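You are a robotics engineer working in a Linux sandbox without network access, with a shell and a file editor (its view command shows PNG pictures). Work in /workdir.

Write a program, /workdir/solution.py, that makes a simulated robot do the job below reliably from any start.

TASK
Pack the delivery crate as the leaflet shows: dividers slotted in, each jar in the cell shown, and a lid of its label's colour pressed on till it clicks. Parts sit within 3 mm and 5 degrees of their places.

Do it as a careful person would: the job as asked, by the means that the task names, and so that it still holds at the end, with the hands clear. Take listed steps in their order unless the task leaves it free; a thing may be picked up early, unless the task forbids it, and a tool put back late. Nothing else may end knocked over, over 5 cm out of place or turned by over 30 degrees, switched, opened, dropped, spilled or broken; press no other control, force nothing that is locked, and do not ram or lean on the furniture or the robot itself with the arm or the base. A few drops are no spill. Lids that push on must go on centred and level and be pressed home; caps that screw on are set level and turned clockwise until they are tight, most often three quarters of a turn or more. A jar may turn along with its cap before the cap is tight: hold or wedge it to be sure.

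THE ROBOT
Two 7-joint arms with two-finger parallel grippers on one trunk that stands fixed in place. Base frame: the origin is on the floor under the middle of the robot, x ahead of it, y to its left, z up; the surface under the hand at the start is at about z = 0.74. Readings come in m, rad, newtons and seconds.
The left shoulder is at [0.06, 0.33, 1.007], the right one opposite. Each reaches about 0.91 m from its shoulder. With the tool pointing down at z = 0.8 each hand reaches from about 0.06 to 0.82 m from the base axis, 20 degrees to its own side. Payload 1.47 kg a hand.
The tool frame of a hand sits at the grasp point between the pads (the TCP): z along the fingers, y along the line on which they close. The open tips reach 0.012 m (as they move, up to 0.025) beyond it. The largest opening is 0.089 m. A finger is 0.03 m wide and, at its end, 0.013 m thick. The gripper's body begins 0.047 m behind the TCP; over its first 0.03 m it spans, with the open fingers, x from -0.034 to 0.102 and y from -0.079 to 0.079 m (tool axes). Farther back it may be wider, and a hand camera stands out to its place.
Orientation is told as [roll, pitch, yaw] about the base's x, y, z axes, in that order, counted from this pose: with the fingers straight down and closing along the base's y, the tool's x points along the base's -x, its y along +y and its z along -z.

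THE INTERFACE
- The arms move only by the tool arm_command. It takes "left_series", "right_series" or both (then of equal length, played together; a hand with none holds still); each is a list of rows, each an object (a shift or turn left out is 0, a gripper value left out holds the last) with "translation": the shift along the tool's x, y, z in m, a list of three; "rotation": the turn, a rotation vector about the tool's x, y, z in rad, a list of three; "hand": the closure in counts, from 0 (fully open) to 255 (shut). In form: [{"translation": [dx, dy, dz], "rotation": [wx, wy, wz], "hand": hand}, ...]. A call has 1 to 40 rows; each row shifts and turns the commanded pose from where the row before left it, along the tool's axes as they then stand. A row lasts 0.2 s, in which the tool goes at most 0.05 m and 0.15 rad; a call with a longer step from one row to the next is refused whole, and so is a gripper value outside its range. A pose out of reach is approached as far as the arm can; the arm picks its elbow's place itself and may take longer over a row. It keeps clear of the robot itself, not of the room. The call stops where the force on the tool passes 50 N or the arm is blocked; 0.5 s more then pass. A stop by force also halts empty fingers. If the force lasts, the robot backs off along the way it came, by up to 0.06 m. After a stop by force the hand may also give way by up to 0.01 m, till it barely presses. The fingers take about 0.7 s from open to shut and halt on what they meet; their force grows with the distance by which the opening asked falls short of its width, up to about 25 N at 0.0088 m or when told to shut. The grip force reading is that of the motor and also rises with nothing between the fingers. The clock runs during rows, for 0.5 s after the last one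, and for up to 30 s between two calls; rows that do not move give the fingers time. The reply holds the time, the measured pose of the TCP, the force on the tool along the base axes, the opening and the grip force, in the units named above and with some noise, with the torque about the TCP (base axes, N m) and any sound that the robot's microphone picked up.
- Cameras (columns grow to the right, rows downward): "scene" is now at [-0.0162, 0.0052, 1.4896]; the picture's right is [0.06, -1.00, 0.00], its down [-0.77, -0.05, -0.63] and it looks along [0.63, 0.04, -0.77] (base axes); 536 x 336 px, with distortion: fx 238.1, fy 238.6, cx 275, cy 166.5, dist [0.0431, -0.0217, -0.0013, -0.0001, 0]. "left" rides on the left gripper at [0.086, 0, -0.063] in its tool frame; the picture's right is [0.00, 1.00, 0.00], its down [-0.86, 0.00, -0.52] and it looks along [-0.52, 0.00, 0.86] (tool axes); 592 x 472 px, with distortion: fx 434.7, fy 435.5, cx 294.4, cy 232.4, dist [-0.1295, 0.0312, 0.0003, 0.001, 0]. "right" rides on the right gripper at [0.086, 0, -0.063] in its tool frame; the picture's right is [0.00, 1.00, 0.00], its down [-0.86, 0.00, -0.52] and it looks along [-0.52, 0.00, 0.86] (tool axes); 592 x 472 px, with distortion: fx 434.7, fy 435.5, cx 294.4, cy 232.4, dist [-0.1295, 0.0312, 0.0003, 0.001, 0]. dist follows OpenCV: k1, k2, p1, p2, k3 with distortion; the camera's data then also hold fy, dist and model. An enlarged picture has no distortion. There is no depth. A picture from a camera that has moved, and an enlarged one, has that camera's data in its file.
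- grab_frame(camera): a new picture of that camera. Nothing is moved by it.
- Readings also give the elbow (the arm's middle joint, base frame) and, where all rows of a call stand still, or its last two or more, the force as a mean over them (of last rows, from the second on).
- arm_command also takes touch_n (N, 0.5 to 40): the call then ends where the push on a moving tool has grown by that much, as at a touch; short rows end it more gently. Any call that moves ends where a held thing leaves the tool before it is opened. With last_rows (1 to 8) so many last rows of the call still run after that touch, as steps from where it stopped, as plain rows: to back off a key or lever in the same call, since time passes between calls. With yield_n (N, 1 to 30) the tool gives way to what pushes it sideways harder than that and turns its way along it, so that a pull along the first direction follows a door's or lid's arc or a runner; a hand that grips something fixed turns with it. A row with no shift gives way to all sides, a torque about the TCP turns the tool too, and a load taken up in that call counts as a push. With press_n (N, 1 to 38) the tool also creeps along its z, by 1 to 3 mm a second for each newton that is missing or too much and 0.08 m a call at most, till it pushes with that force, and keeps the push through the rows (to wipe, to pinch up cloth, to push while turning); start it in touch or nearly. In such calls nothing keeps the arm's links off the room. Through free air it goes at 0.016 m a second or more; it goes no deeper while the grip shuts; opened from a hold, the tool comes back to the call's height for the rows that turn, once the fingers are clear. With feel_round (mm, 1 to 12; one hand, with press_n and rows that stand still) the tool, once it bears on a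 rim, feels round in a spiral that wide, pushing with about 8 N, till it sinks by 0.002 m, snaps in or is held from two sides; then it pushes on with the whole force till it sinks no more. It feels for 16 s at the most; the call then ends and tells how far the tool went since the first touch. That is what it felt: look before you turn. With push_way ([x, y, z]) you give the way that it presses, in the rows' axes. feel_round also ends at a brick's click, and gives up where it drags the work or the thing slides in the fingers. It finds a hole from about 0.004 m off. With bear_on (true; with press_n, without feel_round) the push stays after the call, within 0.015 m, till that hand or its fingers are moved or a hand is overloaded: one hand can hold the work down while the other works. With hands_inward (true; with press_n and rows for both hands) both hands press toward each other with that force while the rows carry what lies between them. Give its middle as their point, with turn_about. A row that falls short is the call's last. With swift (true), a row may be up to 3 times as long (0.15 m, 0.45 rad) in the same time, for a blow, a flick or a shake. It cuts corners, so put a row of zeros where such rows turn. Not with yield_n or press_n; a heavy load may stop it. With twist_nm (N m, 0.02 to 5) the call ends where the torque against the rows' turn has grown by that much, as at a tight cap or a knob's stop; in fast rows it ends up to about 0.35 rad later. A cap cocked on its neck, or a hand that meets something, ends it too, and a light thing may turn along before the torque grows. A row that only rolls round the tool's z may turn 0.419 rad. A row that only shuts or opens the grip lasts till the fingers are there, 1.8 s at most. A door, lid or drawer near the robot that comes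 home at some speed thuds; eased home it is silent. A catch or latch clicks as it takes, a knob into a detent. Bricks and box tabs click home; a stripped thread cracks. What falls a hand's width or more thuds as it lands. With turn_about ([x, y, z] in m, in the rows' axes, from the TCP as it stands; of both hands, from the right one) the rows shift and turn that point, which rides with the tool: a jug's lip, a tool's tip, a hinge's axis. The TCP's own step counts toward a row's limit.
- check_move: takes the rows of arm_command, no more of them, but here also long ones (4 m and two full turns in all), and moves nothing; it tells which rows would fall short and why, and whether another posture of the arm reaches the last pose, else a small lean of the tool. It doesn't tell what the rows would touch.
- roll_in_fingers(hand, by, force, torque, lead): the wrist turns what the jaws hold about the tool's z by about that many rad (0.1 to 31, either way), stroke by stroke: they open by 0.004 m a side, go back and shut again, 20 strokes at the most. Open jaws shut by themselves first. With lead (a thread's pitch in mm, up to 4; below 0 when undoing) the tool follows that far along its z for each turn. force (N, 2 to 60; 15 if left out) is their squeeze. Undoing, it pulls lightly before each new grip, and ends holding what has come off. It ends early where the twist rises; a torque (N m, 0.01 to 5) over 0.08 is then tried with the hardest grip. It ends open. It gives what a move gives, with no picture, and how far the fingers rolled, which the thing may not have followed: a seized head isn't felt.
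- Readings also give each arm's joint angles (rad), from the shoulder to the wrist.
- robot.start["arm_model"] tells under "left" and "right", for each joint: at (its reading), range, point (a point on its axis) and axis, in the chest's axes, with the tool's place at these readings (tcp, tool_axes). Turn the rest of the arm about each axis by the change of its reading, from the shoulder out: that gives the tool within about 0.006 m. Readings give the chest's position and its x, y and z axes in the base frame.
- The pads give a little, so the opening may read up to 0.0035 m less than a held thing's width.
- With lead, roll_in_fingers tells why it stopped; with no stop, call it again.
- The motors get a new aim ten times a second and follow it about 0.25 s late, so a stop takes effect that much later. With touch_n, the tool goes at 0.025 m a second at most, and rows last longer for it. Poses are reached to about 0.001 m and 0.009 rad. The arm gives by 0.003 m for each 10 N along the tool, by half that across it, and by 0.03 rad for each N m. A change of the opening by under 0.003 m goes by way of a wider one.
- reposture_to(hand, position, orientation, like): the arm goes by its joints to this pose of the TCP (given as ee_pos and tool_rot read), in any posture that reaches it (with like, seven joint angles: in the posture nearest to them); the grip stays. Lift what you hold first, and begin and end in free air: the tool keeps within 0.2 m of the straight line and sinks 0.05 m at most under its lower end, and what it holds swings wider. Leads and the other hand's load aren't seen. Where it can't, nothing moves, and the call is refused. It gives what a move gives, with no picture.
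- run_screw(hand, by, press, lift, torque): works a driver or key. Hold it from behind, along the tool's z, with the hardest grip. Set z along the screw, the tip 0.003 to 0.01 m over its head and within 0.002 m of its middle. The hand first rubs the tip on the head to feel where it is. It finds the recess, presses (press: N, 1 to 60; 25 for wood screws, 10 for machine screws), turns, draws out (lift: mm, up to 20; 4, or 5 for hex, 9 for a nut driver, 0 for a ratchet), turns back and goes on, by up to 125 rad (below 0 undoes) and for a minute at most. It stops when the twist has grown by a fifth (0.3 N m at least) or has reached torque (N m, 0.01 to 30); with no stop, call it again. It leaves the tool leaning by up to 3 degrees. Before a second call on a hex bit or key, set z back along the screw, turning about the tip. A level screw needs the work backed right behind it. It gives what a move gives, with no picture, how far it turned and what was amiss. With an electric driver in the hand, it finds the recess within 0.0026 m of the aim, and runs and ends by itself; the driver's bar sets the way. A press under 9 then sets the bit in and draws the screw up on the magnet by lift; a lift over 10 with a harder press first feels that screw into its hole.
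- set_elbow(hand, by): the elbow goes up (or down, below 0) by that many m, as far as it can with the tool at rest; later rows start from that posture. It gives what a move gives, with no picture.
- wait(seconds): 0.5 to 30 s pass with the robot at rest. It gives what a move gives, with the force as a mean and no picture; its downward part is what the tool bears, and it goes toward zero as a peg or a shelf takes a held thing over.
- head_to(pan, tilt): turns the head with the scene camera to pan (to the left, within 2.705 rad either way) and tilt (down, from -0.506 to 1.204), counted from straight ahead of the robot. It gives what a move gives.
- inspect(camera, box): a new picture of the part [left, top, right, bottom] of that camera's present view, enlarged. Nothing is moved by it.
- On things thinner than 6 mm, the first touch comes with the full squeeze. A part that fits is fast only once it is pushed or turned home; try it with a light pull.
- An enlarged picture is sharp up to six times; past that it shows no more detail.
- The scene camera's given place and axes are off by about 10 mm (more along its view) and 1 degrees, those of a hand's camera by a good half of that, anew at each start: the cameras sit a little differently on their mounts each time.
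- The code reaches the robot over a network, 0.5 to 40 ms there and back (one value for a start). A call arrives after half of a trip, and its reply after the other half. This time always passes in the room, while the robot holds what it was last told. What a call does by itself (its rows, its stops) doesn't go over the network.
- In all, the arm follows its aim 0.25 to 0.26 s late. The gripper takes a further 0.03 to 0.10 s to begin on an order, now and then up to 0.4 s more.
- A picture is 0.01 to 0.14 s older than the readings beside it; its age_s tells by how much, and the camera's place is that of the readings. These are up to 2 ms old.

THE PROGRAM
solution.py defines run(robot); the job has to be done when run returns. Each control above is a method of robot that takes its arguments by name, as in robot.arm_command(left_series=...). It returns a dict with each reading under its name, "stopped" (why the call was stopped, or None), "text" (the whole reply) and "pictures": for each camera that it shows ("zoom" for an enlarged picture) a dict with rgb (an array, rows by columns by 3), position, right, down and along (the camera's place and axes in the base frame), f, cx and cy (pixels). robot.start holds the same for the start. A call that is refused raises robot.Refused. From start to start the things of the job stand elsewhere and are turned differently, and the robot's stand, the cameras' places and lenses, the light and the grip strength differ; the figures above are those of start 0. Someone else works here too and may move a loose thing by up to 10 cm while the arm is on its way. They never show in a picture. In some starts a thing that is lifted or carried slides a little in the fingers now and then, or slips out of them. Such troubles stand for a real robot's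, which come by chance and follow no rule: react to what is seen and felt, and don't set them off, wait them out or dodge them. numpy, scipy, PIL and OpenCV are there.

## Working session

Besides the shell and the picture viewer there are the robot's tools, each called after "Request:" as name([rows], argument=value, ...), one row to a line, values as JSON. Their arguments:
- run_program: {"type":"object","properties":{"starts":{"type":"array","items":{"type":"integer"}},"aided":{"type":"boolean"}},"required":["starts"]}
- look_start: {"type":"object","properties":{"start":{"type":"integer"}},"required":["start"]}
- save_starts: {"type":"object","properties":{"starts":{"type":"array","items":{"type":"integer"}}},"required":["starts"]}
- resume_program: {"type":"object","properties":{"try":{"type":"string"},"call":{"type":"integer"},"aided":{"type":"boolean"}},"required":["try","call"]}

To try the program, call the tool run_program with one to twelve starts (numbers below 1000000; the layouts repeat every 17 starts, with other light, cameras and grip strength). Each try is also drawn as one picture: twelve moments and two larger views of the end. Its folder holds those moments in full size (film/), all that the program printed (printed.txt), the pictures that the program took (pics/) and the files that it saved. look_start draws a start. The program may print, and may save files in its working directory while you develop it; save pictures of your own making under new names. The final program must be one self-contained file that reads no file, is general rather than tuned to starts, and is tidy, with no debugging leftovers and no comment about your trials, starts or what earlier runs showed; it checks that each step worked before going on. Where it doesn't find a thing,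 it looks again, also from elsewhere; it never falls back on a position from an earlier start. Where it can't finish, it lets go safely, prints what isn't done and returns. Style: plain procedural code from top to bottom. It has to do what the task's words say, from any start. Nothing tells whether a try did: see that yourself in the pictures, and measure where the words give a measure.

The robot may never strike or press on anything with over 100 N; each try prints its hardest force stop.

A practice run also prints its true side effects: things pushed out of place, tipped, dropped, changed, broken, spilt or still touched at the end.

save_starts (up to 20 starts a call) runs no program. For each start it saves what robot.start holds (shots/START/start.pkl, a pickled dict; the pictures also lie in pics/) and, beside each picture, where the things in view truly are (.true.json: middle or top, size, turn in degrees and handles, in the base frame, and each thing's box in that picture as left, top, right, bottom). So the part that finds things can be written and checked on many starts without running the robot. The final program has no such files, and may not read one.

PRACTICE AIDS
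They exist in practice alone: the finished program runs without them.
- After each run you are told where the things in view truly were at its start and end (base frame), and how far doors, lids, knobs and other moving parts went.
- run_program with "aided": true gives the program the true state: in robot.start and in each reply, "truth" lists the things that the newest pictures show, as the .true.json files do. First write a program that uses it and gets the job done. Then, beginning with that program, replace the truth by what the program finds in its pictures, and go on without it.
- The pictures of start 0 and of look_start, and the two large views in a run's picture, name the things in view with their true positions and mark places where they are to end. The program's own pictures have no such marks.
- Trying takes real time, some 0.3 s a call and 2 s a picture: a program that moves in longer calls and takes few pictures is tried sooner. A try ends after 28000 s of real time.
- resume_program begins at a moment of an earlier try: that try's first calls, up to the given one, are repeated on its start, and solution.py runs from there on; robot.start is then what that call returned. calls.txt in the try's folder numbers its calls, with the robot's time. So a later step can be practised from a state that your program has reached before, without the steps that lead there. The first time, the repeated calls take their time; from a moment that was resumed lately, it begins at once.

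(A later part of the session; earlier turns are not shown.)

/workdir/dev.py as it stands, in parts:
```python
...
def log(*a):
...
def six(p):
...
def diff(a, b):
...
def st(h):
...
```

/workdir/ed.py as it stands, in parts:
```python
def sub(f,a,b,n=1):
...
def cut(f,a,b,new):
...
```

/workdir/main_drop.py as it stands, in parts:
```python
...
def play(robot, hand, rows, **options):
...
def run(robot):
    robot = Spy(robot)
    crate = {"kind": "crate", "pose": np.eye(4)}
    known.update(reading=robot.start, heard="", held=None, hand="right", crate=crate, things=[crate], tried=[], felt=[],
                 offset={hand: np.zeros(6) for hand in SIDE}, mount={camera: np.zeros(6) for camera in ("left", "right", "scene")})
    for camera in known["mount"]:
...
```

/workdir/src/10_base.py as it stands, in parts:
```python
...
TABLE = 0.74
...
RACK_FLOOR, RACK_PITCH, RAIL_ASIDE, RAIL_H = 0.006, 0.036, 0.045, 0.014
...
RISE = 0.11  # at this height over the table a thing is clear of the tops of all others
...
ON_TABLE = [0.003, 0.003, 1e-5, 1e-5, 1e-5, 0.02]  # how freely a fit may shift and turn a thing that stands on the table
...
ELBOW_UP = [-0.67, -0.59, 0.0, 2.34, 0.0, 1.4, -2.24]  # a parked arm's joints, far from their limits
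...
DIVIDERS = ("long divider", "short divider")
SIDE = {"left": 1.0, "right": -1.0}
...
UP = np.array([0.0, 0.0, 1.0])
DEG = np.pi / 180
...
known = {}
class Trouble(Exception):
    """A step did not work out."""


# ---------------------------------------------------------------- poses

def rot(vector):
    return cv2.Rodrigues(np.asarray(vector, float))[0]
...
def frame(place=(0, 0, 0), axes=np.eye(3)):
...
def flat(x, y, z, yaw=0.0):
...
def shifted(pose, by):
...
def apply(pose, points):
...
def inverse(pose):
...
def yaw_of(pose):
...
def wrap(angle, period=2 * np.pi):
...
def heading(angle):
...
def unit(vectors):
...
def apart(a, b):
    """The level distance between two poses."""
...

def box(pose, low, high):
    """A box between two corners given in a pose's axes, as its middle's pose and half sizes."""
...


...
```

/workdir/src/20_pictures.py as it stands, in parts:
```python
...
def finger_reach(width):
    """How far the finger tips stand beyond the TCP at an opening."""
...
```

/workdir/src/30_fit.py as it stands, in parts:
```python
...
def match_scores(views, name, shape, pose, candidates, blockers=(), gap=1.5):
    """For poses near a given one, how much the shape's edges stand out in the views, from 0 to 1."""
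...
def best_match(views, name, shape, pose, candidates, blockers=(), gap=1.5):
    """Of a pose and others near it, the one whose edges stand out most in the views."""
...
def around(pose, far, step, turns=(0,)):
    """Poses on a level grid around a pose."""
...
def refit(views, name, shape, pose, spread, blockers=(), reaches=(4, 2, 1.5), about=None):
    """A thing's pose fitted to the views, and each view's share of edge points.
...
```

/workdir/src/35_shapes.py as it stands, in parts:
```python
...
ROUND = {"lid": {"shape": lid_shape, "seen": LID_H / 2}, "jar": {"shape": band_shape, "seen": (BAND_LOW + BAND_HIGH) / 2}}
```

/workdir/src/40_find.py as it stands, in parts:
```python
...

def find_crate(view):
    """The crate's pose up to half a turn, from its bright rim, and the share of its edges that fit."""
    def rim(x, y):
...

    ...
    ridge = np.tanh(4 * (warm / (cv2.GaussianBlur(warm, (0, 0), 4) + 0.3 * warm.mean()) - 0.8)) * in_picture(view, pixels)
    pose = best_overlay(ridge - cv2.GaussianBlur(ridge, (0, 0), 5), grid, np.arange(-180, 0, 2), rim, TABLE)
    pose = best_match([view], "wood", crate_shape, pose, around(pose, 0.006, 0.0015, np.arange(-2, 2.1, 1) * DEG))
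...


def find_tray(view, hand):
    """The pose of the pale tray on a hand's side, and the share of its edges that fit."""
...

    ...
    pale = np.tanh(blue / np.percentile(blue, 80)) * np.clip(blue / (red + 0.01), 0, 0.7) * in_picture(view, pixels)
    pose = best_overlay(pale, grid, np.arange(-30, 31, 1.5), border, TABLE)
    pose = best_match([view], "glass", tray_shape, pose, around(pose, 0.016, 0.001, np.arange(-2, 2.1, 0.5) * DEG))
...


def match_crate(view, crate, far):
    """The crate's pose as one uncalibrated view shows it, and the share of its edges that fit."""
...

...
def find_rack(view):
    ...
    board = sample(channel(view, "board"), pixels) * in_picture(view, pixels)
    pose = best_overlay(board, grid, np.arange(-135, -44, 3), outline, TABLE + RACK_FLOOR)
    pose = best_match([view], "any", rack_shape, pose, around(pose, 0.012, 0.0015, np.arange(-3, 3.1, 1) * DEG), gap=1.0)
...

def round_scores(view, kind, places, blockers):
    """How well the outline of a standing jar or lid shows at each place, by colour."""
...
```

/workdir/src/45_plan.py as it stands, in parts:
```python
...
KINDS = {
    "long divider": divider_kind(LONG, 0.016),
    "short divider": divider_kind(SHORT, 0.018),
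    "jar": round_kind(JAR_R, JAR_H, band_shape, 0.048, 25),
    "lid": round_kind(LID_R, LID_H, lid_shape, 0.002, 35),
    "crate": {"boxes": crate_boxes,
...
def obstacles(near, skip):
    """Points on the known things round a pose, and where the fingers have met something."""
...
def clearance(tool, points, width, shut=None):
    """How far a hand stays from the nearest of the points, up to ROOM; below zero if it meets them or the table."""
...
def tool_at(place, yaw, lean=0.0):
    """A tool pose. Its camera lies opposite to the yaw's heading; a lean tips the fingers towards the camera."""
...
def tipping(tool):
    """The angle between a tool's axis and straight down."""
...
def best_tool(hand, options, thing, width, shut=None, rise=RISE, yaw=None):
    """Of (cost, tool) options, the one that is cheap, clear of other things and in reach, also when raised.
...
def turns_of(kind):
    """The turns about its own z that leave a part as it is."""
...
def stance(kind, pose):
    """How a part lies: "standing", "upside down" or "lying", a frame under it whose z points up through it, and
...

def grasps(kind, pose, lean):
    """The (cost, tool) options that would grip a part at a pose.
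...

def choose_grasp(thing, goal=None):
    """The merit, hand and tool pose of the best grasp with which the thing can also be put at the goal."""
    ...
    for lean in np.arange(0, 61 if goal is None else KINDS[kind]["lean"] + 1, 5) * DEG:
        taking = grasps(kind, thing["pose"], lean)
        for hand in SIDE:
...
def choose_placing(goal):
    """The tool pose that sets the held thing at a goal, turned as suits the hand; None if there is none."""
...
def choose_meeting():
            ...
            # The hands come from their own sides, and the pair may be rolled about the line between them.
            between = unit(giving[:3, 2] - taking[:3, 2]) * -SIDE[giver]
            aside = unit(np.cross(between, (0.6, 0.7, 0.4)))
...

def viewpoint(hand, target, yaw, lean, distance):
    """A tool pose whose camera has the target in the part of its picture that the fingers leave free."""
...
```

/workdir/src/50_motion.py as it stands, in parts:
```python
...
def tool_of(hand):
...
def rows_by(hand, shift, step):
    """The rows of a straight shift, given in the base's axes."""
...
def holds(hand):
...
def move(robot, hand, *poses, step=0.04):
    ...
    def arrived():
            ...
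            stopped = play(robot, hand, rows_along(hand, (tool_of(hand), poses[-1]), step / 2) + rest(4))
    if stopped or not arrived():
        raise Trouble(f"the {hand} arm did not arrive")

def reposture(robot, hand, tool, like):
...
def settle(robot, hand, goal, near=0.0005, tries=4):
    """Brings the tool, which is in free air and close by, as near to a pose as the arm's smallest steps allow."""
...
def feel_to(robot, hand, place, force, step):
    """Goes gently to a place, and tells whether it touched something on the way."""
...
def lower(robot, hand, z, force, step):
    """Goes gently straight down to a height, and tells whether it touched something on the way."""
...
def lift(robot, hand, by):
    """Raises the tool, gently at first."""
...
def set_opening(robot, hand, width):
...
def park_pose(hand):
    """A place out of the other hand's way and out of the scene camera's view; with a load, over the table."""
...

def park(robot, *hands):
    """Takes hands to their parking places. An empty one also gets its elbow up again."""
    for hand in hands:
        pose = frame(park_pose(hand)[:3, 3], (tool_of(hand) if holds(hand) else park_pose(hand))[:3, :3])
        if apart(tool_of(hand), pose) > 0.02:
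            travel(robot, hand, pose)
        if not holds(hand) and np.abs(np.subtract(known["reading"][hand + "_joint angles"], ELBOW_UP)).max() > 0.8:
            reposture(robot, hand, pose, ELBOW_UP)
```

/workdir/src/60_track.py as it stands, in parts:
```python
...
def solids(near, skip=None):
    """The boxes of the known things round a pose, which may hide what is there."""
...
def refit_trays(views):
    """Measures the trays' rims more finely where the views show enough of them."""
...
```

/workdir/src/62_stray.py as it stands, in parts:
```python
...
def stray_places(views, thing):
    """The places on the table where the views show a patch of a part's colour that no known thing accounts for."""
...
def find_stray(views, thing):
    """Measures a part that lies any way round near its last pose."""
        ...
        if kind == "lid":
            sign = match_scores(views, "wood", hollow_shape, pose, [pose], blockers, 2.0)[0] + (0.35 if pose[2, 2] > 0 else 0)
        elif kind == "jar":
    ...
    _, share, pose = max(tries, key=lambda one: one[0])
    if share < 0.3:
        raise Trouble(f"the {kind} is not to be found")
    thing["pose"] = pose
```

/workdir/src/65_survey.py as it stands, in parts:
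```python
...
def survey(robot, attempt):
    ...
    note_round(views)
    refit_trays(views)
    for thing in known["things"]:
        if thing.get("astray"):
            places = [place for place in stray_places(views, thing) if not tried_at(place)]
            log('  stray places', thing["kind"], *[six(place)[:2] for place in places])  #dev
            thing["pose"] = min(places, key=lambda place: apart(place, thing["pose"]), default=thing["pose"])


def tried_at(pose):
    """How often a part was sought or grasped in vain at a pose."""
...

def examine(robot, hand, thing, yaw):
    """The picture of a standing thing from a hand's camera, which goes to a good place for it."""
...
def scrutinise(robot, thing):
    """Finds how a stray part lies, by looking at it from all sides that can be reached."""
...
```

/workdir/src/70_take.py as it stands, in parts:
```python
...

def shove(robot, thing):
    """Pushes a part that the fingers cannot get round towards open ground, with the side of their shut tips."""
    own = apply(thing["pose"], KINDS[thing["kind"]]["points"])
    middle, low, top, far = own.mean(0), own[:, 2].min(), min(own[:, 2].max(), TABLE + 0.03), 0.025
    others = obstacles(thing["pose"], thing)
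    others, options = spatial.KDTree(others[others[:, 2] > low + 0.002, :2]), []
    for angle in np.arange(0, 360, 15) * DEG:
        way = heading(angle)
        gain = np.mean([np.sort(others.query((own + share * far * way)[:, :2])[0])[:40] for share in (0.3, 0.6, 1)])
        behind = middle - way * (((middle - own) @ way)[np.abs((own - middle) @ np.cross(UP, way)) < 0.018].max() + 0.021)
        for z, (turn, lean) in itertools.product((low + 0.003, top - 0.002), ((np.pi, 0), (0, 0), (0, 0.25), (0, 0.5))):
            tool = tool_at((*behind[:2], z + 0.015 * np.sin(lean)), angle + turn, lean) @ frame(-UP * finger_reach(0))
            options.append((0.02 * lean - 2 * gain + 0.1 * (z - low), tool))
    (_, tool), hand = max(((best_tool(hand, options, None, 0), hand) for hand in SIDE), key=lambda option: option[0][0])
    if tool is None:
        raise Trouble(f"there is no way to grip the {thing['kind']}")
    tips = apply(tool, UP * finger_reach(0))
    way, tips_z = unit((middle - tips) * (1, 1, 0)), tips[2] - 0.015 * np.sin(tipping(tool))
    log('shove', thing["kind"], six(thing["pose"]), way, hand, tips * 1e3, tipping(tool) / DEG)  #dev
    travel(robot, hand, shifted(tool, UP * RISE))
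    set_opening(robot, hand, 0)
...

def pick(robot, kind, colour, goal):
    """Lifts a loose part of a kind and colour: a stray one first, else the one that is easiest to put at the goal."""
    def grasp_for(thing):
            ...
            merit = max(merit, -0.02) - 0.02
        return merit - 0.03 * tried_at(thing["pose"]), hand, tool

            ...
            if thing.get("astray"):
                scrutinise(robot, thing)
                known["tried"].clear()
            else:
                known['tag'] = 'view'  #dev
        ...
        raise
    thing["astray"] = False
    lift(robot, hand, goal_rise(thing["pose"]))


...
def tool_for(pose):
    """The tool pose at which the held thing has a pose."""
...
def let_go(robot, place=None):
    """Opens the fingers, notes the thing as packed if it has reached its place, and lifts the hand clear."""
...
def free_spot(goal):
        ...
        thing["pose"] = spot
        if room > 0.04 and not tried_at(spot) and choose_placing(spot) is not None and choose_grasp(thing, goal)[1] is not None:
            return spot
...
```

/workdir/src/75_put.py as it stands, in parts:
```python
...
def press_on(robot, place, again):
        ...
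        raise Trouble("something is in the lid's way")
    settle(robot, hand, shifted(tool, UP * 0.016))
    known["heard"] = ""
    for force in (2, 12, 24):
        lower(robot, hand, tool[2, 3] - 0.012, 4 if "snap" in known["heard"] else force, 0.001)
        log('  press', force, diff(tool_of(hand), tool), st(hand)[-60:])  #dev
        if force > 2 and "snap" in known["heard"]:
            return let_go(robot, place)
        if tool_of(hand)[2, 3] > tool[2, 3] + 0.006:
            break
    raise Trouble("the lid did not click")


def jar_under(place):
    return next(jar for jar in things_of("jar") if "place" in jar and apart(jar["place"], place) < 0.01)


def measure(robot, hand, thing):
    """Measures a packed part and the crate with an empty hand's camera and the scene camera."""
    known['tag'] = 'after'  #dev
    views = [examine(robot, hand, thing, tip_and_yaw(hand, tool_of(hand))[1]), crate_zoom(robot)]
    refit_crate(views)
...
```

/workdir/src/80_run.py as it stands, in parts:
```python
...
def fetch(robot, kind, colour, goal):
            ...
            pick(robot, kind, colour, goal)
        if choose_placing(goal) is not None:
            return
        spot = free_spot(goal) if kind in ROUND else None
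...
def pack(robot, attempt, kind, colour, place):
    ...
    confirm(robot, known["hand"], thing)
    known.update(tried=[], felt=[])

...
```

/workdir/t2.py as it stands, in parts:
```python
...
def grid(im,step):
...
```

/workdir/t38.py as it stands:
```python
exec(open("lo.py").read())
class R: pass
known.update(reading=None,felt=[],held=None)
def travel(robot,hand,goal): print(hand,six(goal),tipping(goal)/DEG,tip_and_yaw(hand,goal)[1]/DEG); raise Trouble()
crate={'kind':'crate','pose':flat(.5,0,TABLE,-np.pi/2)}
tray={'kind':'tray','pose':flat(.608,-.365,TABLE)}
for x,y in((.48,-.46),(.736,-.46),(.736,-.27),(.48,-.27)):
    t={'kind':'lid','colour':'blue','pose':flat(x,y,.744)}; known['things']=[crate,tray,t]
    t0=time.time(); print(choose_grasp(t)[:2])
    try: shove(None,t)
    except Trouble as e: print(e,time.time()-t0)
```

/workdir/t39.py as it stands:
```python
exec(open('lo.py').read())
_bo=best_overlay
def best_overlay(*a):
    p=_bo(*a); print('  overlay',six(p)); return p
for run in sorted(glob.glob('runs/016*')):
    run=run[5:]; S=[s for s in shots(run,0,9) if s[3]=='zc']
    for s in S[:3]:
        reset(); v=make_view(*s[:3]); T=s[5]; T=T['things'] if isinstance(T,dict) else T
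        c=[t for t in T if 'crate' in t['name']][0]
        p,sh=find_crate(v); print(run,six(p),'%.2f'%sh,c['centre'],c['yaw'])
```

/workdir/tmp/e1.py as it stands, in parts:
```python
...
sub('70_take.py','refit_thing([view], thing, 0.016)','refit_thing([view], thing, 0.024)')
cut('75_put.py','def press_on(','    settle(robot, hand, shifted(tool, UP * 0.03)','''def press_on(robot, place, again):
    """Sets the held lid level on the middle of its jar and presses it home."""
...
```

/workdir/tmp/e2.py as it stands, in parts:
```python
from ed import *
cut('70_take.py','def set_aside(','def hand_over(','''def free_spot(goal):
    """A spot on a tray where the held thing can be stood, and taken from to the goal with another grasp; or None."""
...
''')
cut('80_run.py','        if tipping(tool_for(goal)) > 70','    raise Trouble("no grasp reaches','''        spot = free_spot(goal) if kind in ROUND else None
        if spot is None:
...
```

View /workdir/tmp/a.png

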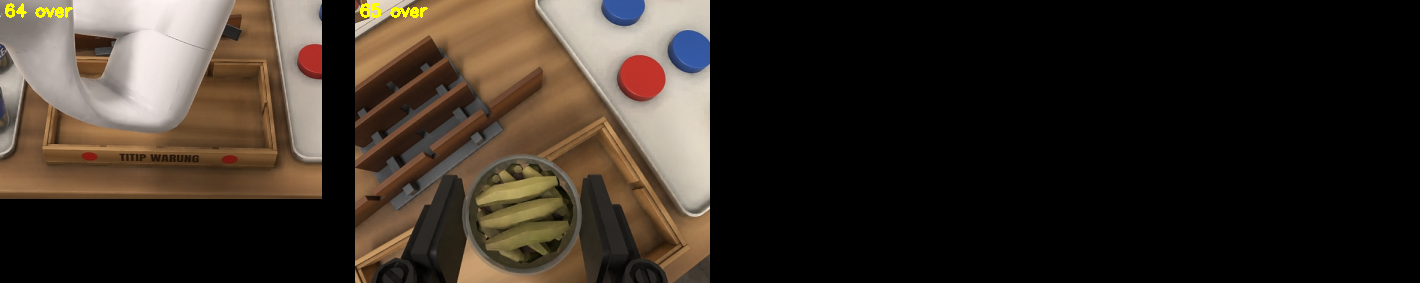

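```bash
cd /workdir && cat > tmp/e3.py <<'E'
from ed import *
# ---- finders verify several guesses
cut('40_find.py','def best_overlay(','def find_crate(','''def best_overlays(image, grid, yaws, pattern, z):
    """A few distinct level poses at which a pattern, a function of a thing's own x and y, agrees best with an image of a grid."""
    cell = grid[0, 1, 0] - grid[0, 0, 0]
    u, v = np.meshgrid(*[np.arange(-85, 86) * cell] * 2)
    found, kept = [], []
    for yaw in yaws * DEG:
        kernel = pattern(u * np.cos(yaw) + v * np.sin(yaw), v * np.cos(yaw) - u * np.sin(yaw)).astype(np.float32)
        score = cv2.filter2D(image, -1, kernel, borderType=cv2.BORDER_CONSTANT)
        row, column = np.unravel_index(score.argmax(), score.shape)
        found.append((score.max(), flat(*grid[row, column, :2], z, yaw)))
    for _, pose in sorted(found, key=lambda entry: -entry[0]):
        if all(apart(pose, other) > 0.012 or abs(wrap(yaw_of(pose) - yaw_of(other), np.pi)) > 7 * DEG for other in kept):
            kept.append(pose)
    return kept[:4]


def best_fitting(view, name, shape, guesses, far, spread, gap):
    """Of the fits near some guessed poses, the one with the greatest share of edges, and that share."""
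    tries = []
    for guess in guesses:
        pose = best_match([view], name, shape, guess, around(guess, far, 0.0015, np.arange(-3, 3.1, 1) * DEG), gap=gap)
        pose, shares = refit([view], name, shape, pose, spread, reaches=(2.5 * gap, 2, 1.5))
        tries.append((pose, shares[0]))
    return max(tries, key=lambda one: one[1])


''')
cut('40_find.py','    pose = best_overlay(ridge','def find_tray','''    guesses = best_overlays(ridge - cv2.GaussianBlur(ridge, (0, 0), 5), grid, np.arange(-180, 0, 2), rim, TABLE)
    pose, share = best_fitting(view, "wood", crate_shape, guesses, 0.009, [0.01, 0.01, 0.01, 0.02, 0.02, 0.03], 1.5)
    return flat(pose[0, 3], pose[1, 3], TABLE, yaw_of(pose)), share


''')
cut('40_find.py','    pose = best_overlay(pale','def match_crate','''    guesses = best_overlays(pale, grid, np.arange(-30, 31, 1.5), border, TABLE)
    return best_fitting(view, "glass", tray_shape, guesses[:2], 0.016, ON_TABLE, 1.5)


''')
cut('40_find.py','    pose = best_overlay(board','def round_scores','''    guesses = best_overlays(board, grid, np.arange(-135, -44, 3), outline, TABLE + RACK_FLOOR)
    return best_fitting(view, "any", rack_shape, guesses, 0.012, [0.005, 0.005, 0.001, 0.003, 0.003, 0.02], 1.0)


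''')
# ---- grasps
sub('45_plan.py','band_shape, 0.048, 25)','band_shape, 0.048, 15)')
sub('45_plan.py','lid_shape, 0.002, 35)','lid_shape, 0.002, 20)')
cut('45_plan.py','def grasps(','def choose_grasp(','''def grasps(kind, pose, lean, anyhow=False):
    """The (cost, tool) options that would grip a part at a pose.

    A part that does not stand is taken near an end, which leaves room for the other hand.
    With anyhow, a divider may also be taken at other places and less deeply.
    """
    name, base, (length, width, high) = stance(kind, pose)
    tips = 0.001 + high / 10 if name == "lying" else KINDS[kind]["tips"]
    end, options = max(length / 2 - 0.023, 0), []
    for turn in (0, np.pi) if name == "lying" else turns_of(kind):
        if kind in DIVIDERS and name != "standing":
            places = [(0, np.array((s * end, 0, 0))) for s in (-1, 1)]
        elif name == "lying":
            places = [(0, np.array((-end, 0, 0)))]
        else:
            places = [(0, heading(turn) * (0.033 if kind == "short divider" else -min(0.008, 0.025 * np.sin(lean))))]
        if anyhow and kind in DIVIDERS:
            others = (0.085, end, end + 0.016) if kind == "long divider" else (end, end + 0.016)
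            places += [(0.005, np.array((s * x, 0, 0))) for x in others for s in (-1, 1)]
            places += [(cost + 0.002, place + UP * 0.012) for cost, place in places if name != "lying"]
        for cost, place in places:
            tool = base @ tool_at(place + UP * (tips + 0.015 * np.sin(lean)), turn, lean) @ frame(-UP * finger_reach(width))
            options.append((cost + 0.008 * tipping(tool), tool))
    return options


''')
sub('45_plan.py','taking = grasps(kind, thing["pose"], lean)','taking = grasps(kind, thing["pose"], lean, goal is None)')
sub('45_plan.py','between = unit(giving[:3, 2] - taking[:3, 2]) * -SIDE[giver]','between = unit(apply(giving, -UP * 0.5) - apply(taking, -UP * 0.5)) * SIDE[giver]')
sub('45_plan.py','def viewpoint(','''def choose_pusher(thing, way, far):
    """The hand and tool pose that would push a part along a way with the side of the shut finger tips; or None."""
    own = apply(thing["pose"], KINDS[thing["kind"]]["points"])
    middle, low, top = own.mean(0), own[:, 2].min(), own[:, 2].max()
    in_line = own[np.abs((own - middle) @ np.cross(UP, way)) < 0.018]
    last = in_line[(in_line @ way).argmin()]
    behind = middle + way * ((last - middle) @ way - 0.021)
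    ahead, options = obstacles(thing["pose"], thing), []
    for z, (turn, lean) in itertools.product(np.linspace(low + 0.003, top - 0.0025, 5), ((np.pi, 0), (0, 0), (0, 0.25), (0, 0.5))):
        tool = tool_at((*behind[:2], z + 0.015 * np.sin(lean)), np.arctan2(way[1], way[0]) + turn, lean) @ frame(-UP * finger_reach(0))
        if z < low + 0.035 and all(clearance(shifted(tool, way * step), ahead, 0) > 0.001 for step in np.arange(0.02, far + 0.02, 0.02)):
            options.append((0.02 * lean + 0.3 * (z - low), tool))
    if not options:
        return None
    (_, tool), hand = max(((best_tool(hand, options, None, 0), hand) for hand in SIDE), key=lambda option: option[0][0])
    return None if tool is None else (hand, tool)


def choose_shove(thing):
    """The way, distance, hand and tool pose of a push that brings a part to where it can be gripped, or else into the open."""
    pose, own = thing["pose"], apply(thing["pose"], KINDS[thing["kind"]]["points"])
    others = obstacles(pose, thing)
    others, outline = others[others[:, 2] > own[:, 2].min() + 0.002, :2], spatial.KDTree(own[:, :2])

    def crowding(shift, within):
        return np.exp(-(outline.query(others - shift[:2], distance_upper_bound=3 * within)[0] / within) ** 2).sum()

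    ways = [heading(yaw_of(pose) + turn * DEG) for turn in range(0, 360, 15 if thing["kind"] in ROUND else 90)]
    ways.sort(key=lambda way: crowding(0.025 * way, 0.015))
    fallback = None
    try:
        for far in (0.015, 0.03, 0.05, 0.07, 0.1, 0.13):
            ways = [way for way in ways if crowding(far * way, 0.004) < 1.2 * crowding(0 * way, 0.004) + 2 and (own + far * way)[:, 0].mean() > 0.42]
            for way in ways[:8]:
                thing["pose"] = pose
                pusher = choose_pusher(thing, way, far + 0.01)
                if pusher is not None:
                    thing["pose"] = shifted(pose, far * way)
                    if choose_grasp(thing)[1] is not None:
                        return way, far + 0.01, *pusher
                    if far <= 0.05 and (fallback is None or far > fallback[1]):
                        fallback = (way, far, *pusher)
    finally:
        thing["pose"] = pose
    if fallback is None:
        raise Trouble(f"there is no way to grip the {thing['kind']}")
    return fallback


def viewpoint(''')
cut('70_take.py','def shove(robot','def pick(','''def shove(robot, thing):
    """Pushes a part that the fingers cannot get round towards open ground."""
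    way, far, hand, tool = choose_shove(thing)
    log('shove', thing["kind"], six(thing["pose"]), way, far, hand, apply(tool, UP * finger_reach(0)) * 1e3, tipping(tool) / DEG)  #dev
    travel(robot, hand, shifted(tool, UP * RISE))
    set_opening(robot, hand, 0)
    if not lower(robot, hand, tool[2, 3] + 0.008, 2, 0.005):
        settle(robot, hand, shifted(tool, UP * 0.007), 0.001, 2)
        if lower(robot, hand, tool[2, 3], 1.5, 0.0008):
            log('  rests', diff(tool_of(hand), tool), st(hand))  #dev
            settle(robot, hand, shifted(tool_of(hand), UP * 0.0015), tries=1)
        log('  from', diff(tool_of(hand), tool)[:3])  #dev
        start = tool_of(hand)
        feel_to(robot, hand, start[:3, 3] + way * (far + 0.006), 4, 0.003)
        log('  shoved', diff(tool_of(hand), tool)[:3], known["reading"]["stopped"])  #dev
        thing["pose"] = shifted(thing["pose"], way * max(apart(tool_of(hand), start) - 0.006, 0))
    lift(robot, hand, RISE)


''')
# ---- tried / missed
sub('70_take.py','''                scrutinise(robot, thing)
                known["tried"].clear()
''','''                scrutinise(robot, thing)
''')
sub('70_take.py','''    thing["astray"] = False
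''','''    thing["astray"] = False
    known.update(tried=[], sought=[])
''')
sub('65_survey.py','''            places = [place for place in stray_places(views, thing) if not tried_at(place)]
''','''            # Where it was last counts as a place too, for it may be hidden there.
            places = [(apart(place, thing["pose"]), place) for place in stray_places(views, thing)] + [(0.12, thing["pose"])]
''')
sub('65_survey.py','''*[six(place)[:2] for place in places])  #dev
            thing["pose"] = min(places, key=lambda place: apart(place, thing["pose"]), default=thing["pose"])
''','''*[six(place[1])[:2].round() for place in places])  #dev
            thing["pose"] = min(places, key=lambda entry: entry[0] + count_near(entry[1], known["sought"]))[1]
''')
cut('65_survey.py','def tried_at(','def examine(','')
sub('10_base.py','def box(pose','''def count_near(pose, others):
    return sum(apart(pose, other) < 0.03 for other in others)


def box(pose''')
sub('70_take.py','tried_at(thing["pose"])','count_near(thing["pose"], known["tried"])')
sub('70_take.py','not tried_at(spot)','not count_near(spot, known["tried"])')
sub('65_survey.py','''    refit_trays(views)
    find_stray(views, thing)
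''','''    refit_trays(views)
    known["sought"].append(thing["pose"])
    find_stray(views, thing)
    known["sought"].pop()
''')
sub('80_run.py','known.update(tried=[], felt=[])','known.update(tried=[], sought=[], felt=[])')
sub('80_run.py','things=[crate], tried=[], felt=[],','things=[crate], tried=[], sought=[], felt=[],')
sub('/workdir/main_drop.py','things=[crate], tried=[], felt=[],','things=[crate], tried=[], sought=[], felt=[],')
sub('62_stray.py','''sign = match_scores(views, "wood", hollow_shape, pose, [pose], blockers, 2.0)[0] + (0.35 if pose[2, 2] > 0 else 0)''','''sign = 0.35 if pose[2, 2] > 0 else match_scores(views, "wood", hollow_shape, pose, [pose], blockers, 2.0)[0]''')
sub('62_stray.py','''    if share < 0.3:
''','''    points = apply(pose, KINDS[kind]["points"])
    inside = np.any([(np.abs(apply(inverse(at), points)) < half + 0.002).all(1) for at, half in solids(None, thing)], 0)
    if share < 0.4 or inside.mean() > 0.4:
''')
# ---- fetch
sub('80_run.py','        if choose_placing(goal) is not None:\n            return','        if tipping(tool_for(goal)) < (KINDS[kind]["lean"] + 4) * DEG and choose_placing(goal) is not None:\n            return')
# ---- stuck arms
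sub('10_base.py','''    """A step did not work out."""
''','''    """A step did not work out."""


class Stuck(Trouble):
    """An arm could not follow its rows."""
''')
sub('50_motion.py','''    if stopped or not arrived():
        raise Trouble(f"the {hand} arm did not arrive")''','''    if stopped or not arrived():
        raise Stuck(f"the {hand} arm did not arrive")''')
cut('50_motion.py','def park(robot',None,'''def park(robot, *hands):
    """Takes hands to their parking places, where an arm that has wound itself up gets its elbow up again."""
    for hand in hands:
        pose = frame(park_pose(hand)[:3, 3], (tool_of(hand) if holds(hand) else park_pose(hand))[:3, :3])
        stuck = False
        if apart(tool_of(hand), pose) > 0.02:
            try:
                travel(robot, hand, pose)
            except Stuck:
                stuck = True
                play(robot, hand, rows_by(hand, UP * max(1.0 - tool_of(hand)[2, 3], 0), 0.02))
        joints = np.array(known["reading"][hand + "_joint angles"])
        if stuck or joints[5] < 0 or (not holds(hand) and np.abs(joints - ELBOW_UP).max() > 0.8):
            reposture(robot, hand, shifted(pose, UP * max(1.0 - pose[2, 3], 0)), ELBOW_UP)


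''')
# ---- lid retries
cut('75_put.py','    settle(robot, hand, shifted(tool, UP * 0.016))','def jar_under','''    known["heard"] = ""
    for aside in 0.001 * np.array([(0, 0), (0, 0), (1, 0), (-1, 0), (0, 1), (0, -1)])[:6 if again else 2]:
        settle(robot, hand, shifted(tool, (*aside, 0.016)))
        lower(robot, hand, tool[2, 3] - 0.012, 2, 0.001)
        log('  press', aside, diff(tool_of(hand), tool), st(hand)[-30:])  #dev
        if tool_of(hand)[2, 3] < tool[2, 3] + 0.006:
            break
        lift(robot, hand, 0.005)
    else:
        raise Trouble("the lid catches on the jar's rim")
    for force in (12, 24):
        lower(robot, hand, tool[2, 3] - 0.012, 4 if "snap" in known["heard"] else force, 0.001)
        log('  press', force, diff(tool_of(hand), tool)[:3], st(hand)[-30:])  #dev
        if "snap" in known["heard"]:
            return let_go(robot, place)
    raise Trouble("the lid did not click")


''')
E
python3 tmp/e3.py && ./build.sh && python3 chk.py | grep -E "UNDEF|^unused \["; sed -i 's/^_bo=.*//; s/^def best_overlay.*//; s/^    p=_bo.*//' t39.py; python3 t39.py; python3 t38.py | cut -c1-150; python3 t37.py | cut -c1-160
```

```text
unused ['base64', 'rim_points', 'run', 'time']
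016_start0 [486.92 -46.67 740.    -0.    -0.   -90.73] 0.82 [0.499, -0.06, 0.759] -90.0
016_start1 [537.62 -40.62 740.     0.     0.   -89.13] 0.97 [0.52, -0.05, 0.759] -90.0
016_start11 [475.99  13.29 740.    -0.    -0.   -90.73] 0.97 [0.484, 0.035, 0.759] -91.0
016_start12 [523.73 -59.91 740.    -0.    -0.   -91.01] 0.98 [0.513, -0.054, 0.759] -91.0
016_start14 [510.33   5.17 740.    -0.    -0.   -90.72] 0.94 [0.499, 0.017, 0.759] 89.0
016_start15 [499.04 -63.32 740.     0.     0.   -89.16] 0.97 [0.494, -0.056, 0.759] -89.0
016_start2 [495.82 -13.44 740.    -0.    -0.   -90.83] 0.98 [0.509, -0.009, 0.759] -91.0
016_start3 [515.07  45.79 740.     0.     0.   -88.  ] 0.80 [0.505, 0.039, 0.759] -88.0
016_start5 [450.18  37.43 740.     0.     0.   -88.66] 0.72 [0.467, 0.04, 0.759] -88.0
016_start5 [450.24  37.49 740.     0.     0.   -88.65] 0.69 [0.467, 0.04, 0.759] -88.0
016_start5 [450.24  37.44 740.     0.     0.   -88.64] 0.69 [0.467, 0.04, 0.759] -88.0
016_start6 [523.82  52.48 740.     0.     0.   -89.81] 0.96 [0.52, 0.05, 0.759] -90.0
016_start8 [444.61  -5.   740.    -0.    -0.   -90.53] 0.81 [0.47, 0.0, 0.759] -90.0
016_start9 [534.04 -51.98 740.     0.     0.   -88.83] 0.94 [0.518, -0.059, 0.759] -90.0
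(-inf, None)
shove lid [ 480. -460.  744.    0.    0.    0.] [0.71 0.71 0.  ] 0.025 right [ 446.13 -494.71  755.5 ] 0.0
right [ 446.13 -494.71  890.5   166.3    68.88    0.  ] 0.0 -135.0
 1.199214220046997
(-inf, None)
shove lid [ 736. -460.  744.    0.    0.    0.] [-0.71  0.71  0.  ] 0.025 right [ 770.71 -493.87  759.21] 14.32394487827058
right [ 766.34 -489.5   893.43  160.17  -66.34   20.13] 14.32394487827058 -225.00000000000003
 1.1205172538757324
(-inf, None)
shove lid [ 736. -270.  744.    0.    0.    0.] [-0.71 -0.71  0.  ] 0.025 right [ 770.71 -236.13  759.21] 14.32394487827058
right [ 766.34 -240.5   893.43 -160.17  -66.34  -20.13] 14.32394487827058 -135.0
 1.1122970581054688
(-inf, None)
shove lid [ 480. -270.  744.    0.    0.    0.] [ 0.71 -0.71  0.  ] 0.025 right [ 446.13 -235.29  755.5 ] 0.0
right [ 446.13 -235.29  890.5    68.88  166.3     0.  ] 0.0 -45.00000000000002
 1.8202576637268066
short divider lying left [592.28 249.1  764.9 ] 0.2s
   left [528.46  25.83 994.16] z [-0.72 -0.69  0.05] x [-0.16  0.23  0.96] tip 93 yaw 28 [-0.3   1.16  0.87  1.15  0.66  1.82 -2.23] err 0.0000 margin 0.82 elbo
   right [542.19 -25.07 920.67] z [-0.69  0.71 -0.1 ] x [-0.04  0.1   0.99] tip 84 yaw -49 [-0.12  1.11  0.51  1.09  0.77  1.83 -2.09] err 0.0003 margin 0.84 el
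short divider lying right [ 556.93 -328.2   764.9 ] 0.1s
   right [503.14 -25.83 991.68] z [-0.63  0.69 -0.35] x [ 0.65  0.23 -0.72] tip 69 yaw -188 [-0.22  0.7   0.6   1.46  0.71  1.65  0.35] err 0.0001 margin 1.15 e
   left [554.55  25.07 937.41] z [-0.53 -0.71 -0.46] x [-0.57 -0.1   0.82] tip 63 yaw 30 [-0.12  0.79  0.48  1.36  0.67  1.53 -2.51] err 0.0002 margin 0.55 elbo
long divider lying left [489.5  256.17 764.9 ] 0.4s
   left [405.85  33.67 947.88] z [-0.   -0.7  -0.71] x [ 0.98 -0.16  0.15] tip 44 yaw 167 [-0.42 -0.28  0.83  2.45  1.23  0.97 -0.6 ] err 0.0002 margin 0.71 elb
   right [515.63 -13.94 963.66] z [ 0.22  0.7  -0.68] x [ 0.98 -0.16  0.15] tip 47 yaw -185 [-0.42  0.05  0.91  2.23  1.16  0.55 -0.35] err 0.0002 margin 0.71 e
short divider upside down left [574.61 260.45 783.  ] 0.3s
   left [555.09  25.53 978.46] z [ 0.06 -1.    0.05] x [0.77 0.08 0.63] tip 93 yaw 144 [-0.5   0.54  0.73  2.06  1.56  1.21 -1.63] err 0.0000 margin 1.09 elbow 
   right [495.75 -24.46 930.33] z [-0.06  1.   -0.05] x [0.77 0.08 0.63] tip 87 yaw -138 [-0.24  0.45  0.42  2.17  1.52  1.34 -1.69] err 0.0001 margin 0.76 elbo
jar lying left [619.35 287.57 768.3 ] 0.5s
   left [521.17  13.34 940.95] z [ 0.09 -0.68 -0.73] x [-0.09 -0.74  0.67] tip 43 yaw 87 [-0.68  0.31  1.2   2.17  0.7   0.52 -1.75] err 0.0003 margin 0.99 elbo
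   right [517.31 -22.91 970.86] z [ 0.09  0.74 -0.67] x [ 0.09 -0.68 -0.73] tip 48 yaw -267 [-0.68  0.14  1.11  2.16  0.99  0.71  1.2 ] err 0.0003 margin 0.78 e
jar lying right [ 620.91 -290.43  768.3 ] 0.5s
   right [521.21 -13.34 940.95] z [ 0.1   0.68 -0.73] x [-0.09  0.74  0.67] tip 43 yaw -87 [-0.73  0.34  1.25  2.18  0.65  0.49 -1.71] err 0.0002 margin 0.98 el
   left [517.2   22.91 970.85] z [ 0.09 -0.74 -0.67] x [ 0.1   0.68 -0.73] tip 48 yaw 267 [-0.68  0.14  1.11  2.16  0.99  0.71  1.19] err 0.0003 margin 0.78 elb
jar upside down left [600.  300.  810.1] 3.6s
   left [520.   31.1 950. ] z [-0. -1. -0.] x [ 0.76 -0.    0.65] tip 90 yaw 139 [-0.67  0.61  0.9   2.14  1.41  1.11 -1.68] err 0.0001 margin 1.02 elbow [0.24 
   right [520.  -31.1 950. ] z [0. 1. 0.] x [ 0.67 -0.    0.74] tip 90 yaw -132 [-0.23  0.44  0.39  2.14  1.58  1.36 -1.83] err 0.0001 margin 0.78 elbow [ 0.23 
lid upside down right [ 600.  -300.   763.5] 1.3s
   right [519.28 -16.27 952.66] z [ 0.04  0.99 -0.16] x [0.92 0.02 0.38] tip 81 yaw -160 [-0.66  0.48  0.97  2.17  1.45  0.96 -1.29] err 0.0001 margin 0.98 elbo
   left [521.05  19.94 946.11] z [ 0.05 -0.98 -0.17] x [ 0.26  0.18 -0.95] tip 80 yaw 257 [-0.41  0.38  0.66  2.17  1.53  1.09  0.4 ] err 0.0001 margin 0.75 elb
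lid lying right [ 605.89 -303.78  768.  ] 0.5s
  NO MEETING
```

```bash
cd /workdir && ls && wc -l src/*.py && cat build.sh mk.sh
```

```text
__pycache__
build.sh
chk.py
dev.py
ds.py
ds2.py
ds3.py
ed.py
kin.py
lg.sh
lib0.py
lo.py
main.py
main_div1.py
main_drop.py
main_lid.py
main_old2.py
main_x.py
mk.sh
mont.py
off.py
pics
runs
sh2.py
shots
show.py
solution.py
src
start0
t1.py
t10.py
t11.py
t12.py
t13.py
t14.py
t15.py
t16.py
t17.py
t18.py
t19.py
t2.py
t20.py
t21.py
t22.py
t23.py
t24.py
t25.py
t26.py
t27.py
t28.py
t29.py
t3.py
t30.py
t31.py
t32.py
t33.py
t34.py
t35.py
t36.py
t37.py
t38.py
t39.py
t4.py
t5.py
t6.py
t7.py
t8.py
t9.py
tmp
   143 src/10_base.py
   133 src/20_pictures.py
   138 src/30_fit.py
   132 src/35_shapes.py
   206 src/40_find.py
   286 src/45_plan.py
   173 src/50_motion.py
   146 src/60_track.py
   105 src/62_stray.py
   143 src/65_survey.py
   187 src/70_take.py
   119 src/75_put.py
   131 src/80_run.py
  2042 total
#!/bin/sh
# ./build.sh [extra main]  = dev build;  ./build.sh final = without the dev lines
cd /workdir
if [ "$1" = final ]; then cat src/*.py | grep -v '#dev$' > solution.py; else cat src/*.py dev.py $1 > solution.py; fi
python3 -m py_compile solution.py
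#!/bin/sh
# ./mk.sh "{layout: jobs}" seed
cd /workdir; sed "s/LAYOUT_TABLE/$(cat tmp/layouts.txt)/" main_drop.py > tmp/main.py; echo "SCENARIO = $1; SEED = $2" >> tmp/main.py; ./build.sh tmp/main.py
```

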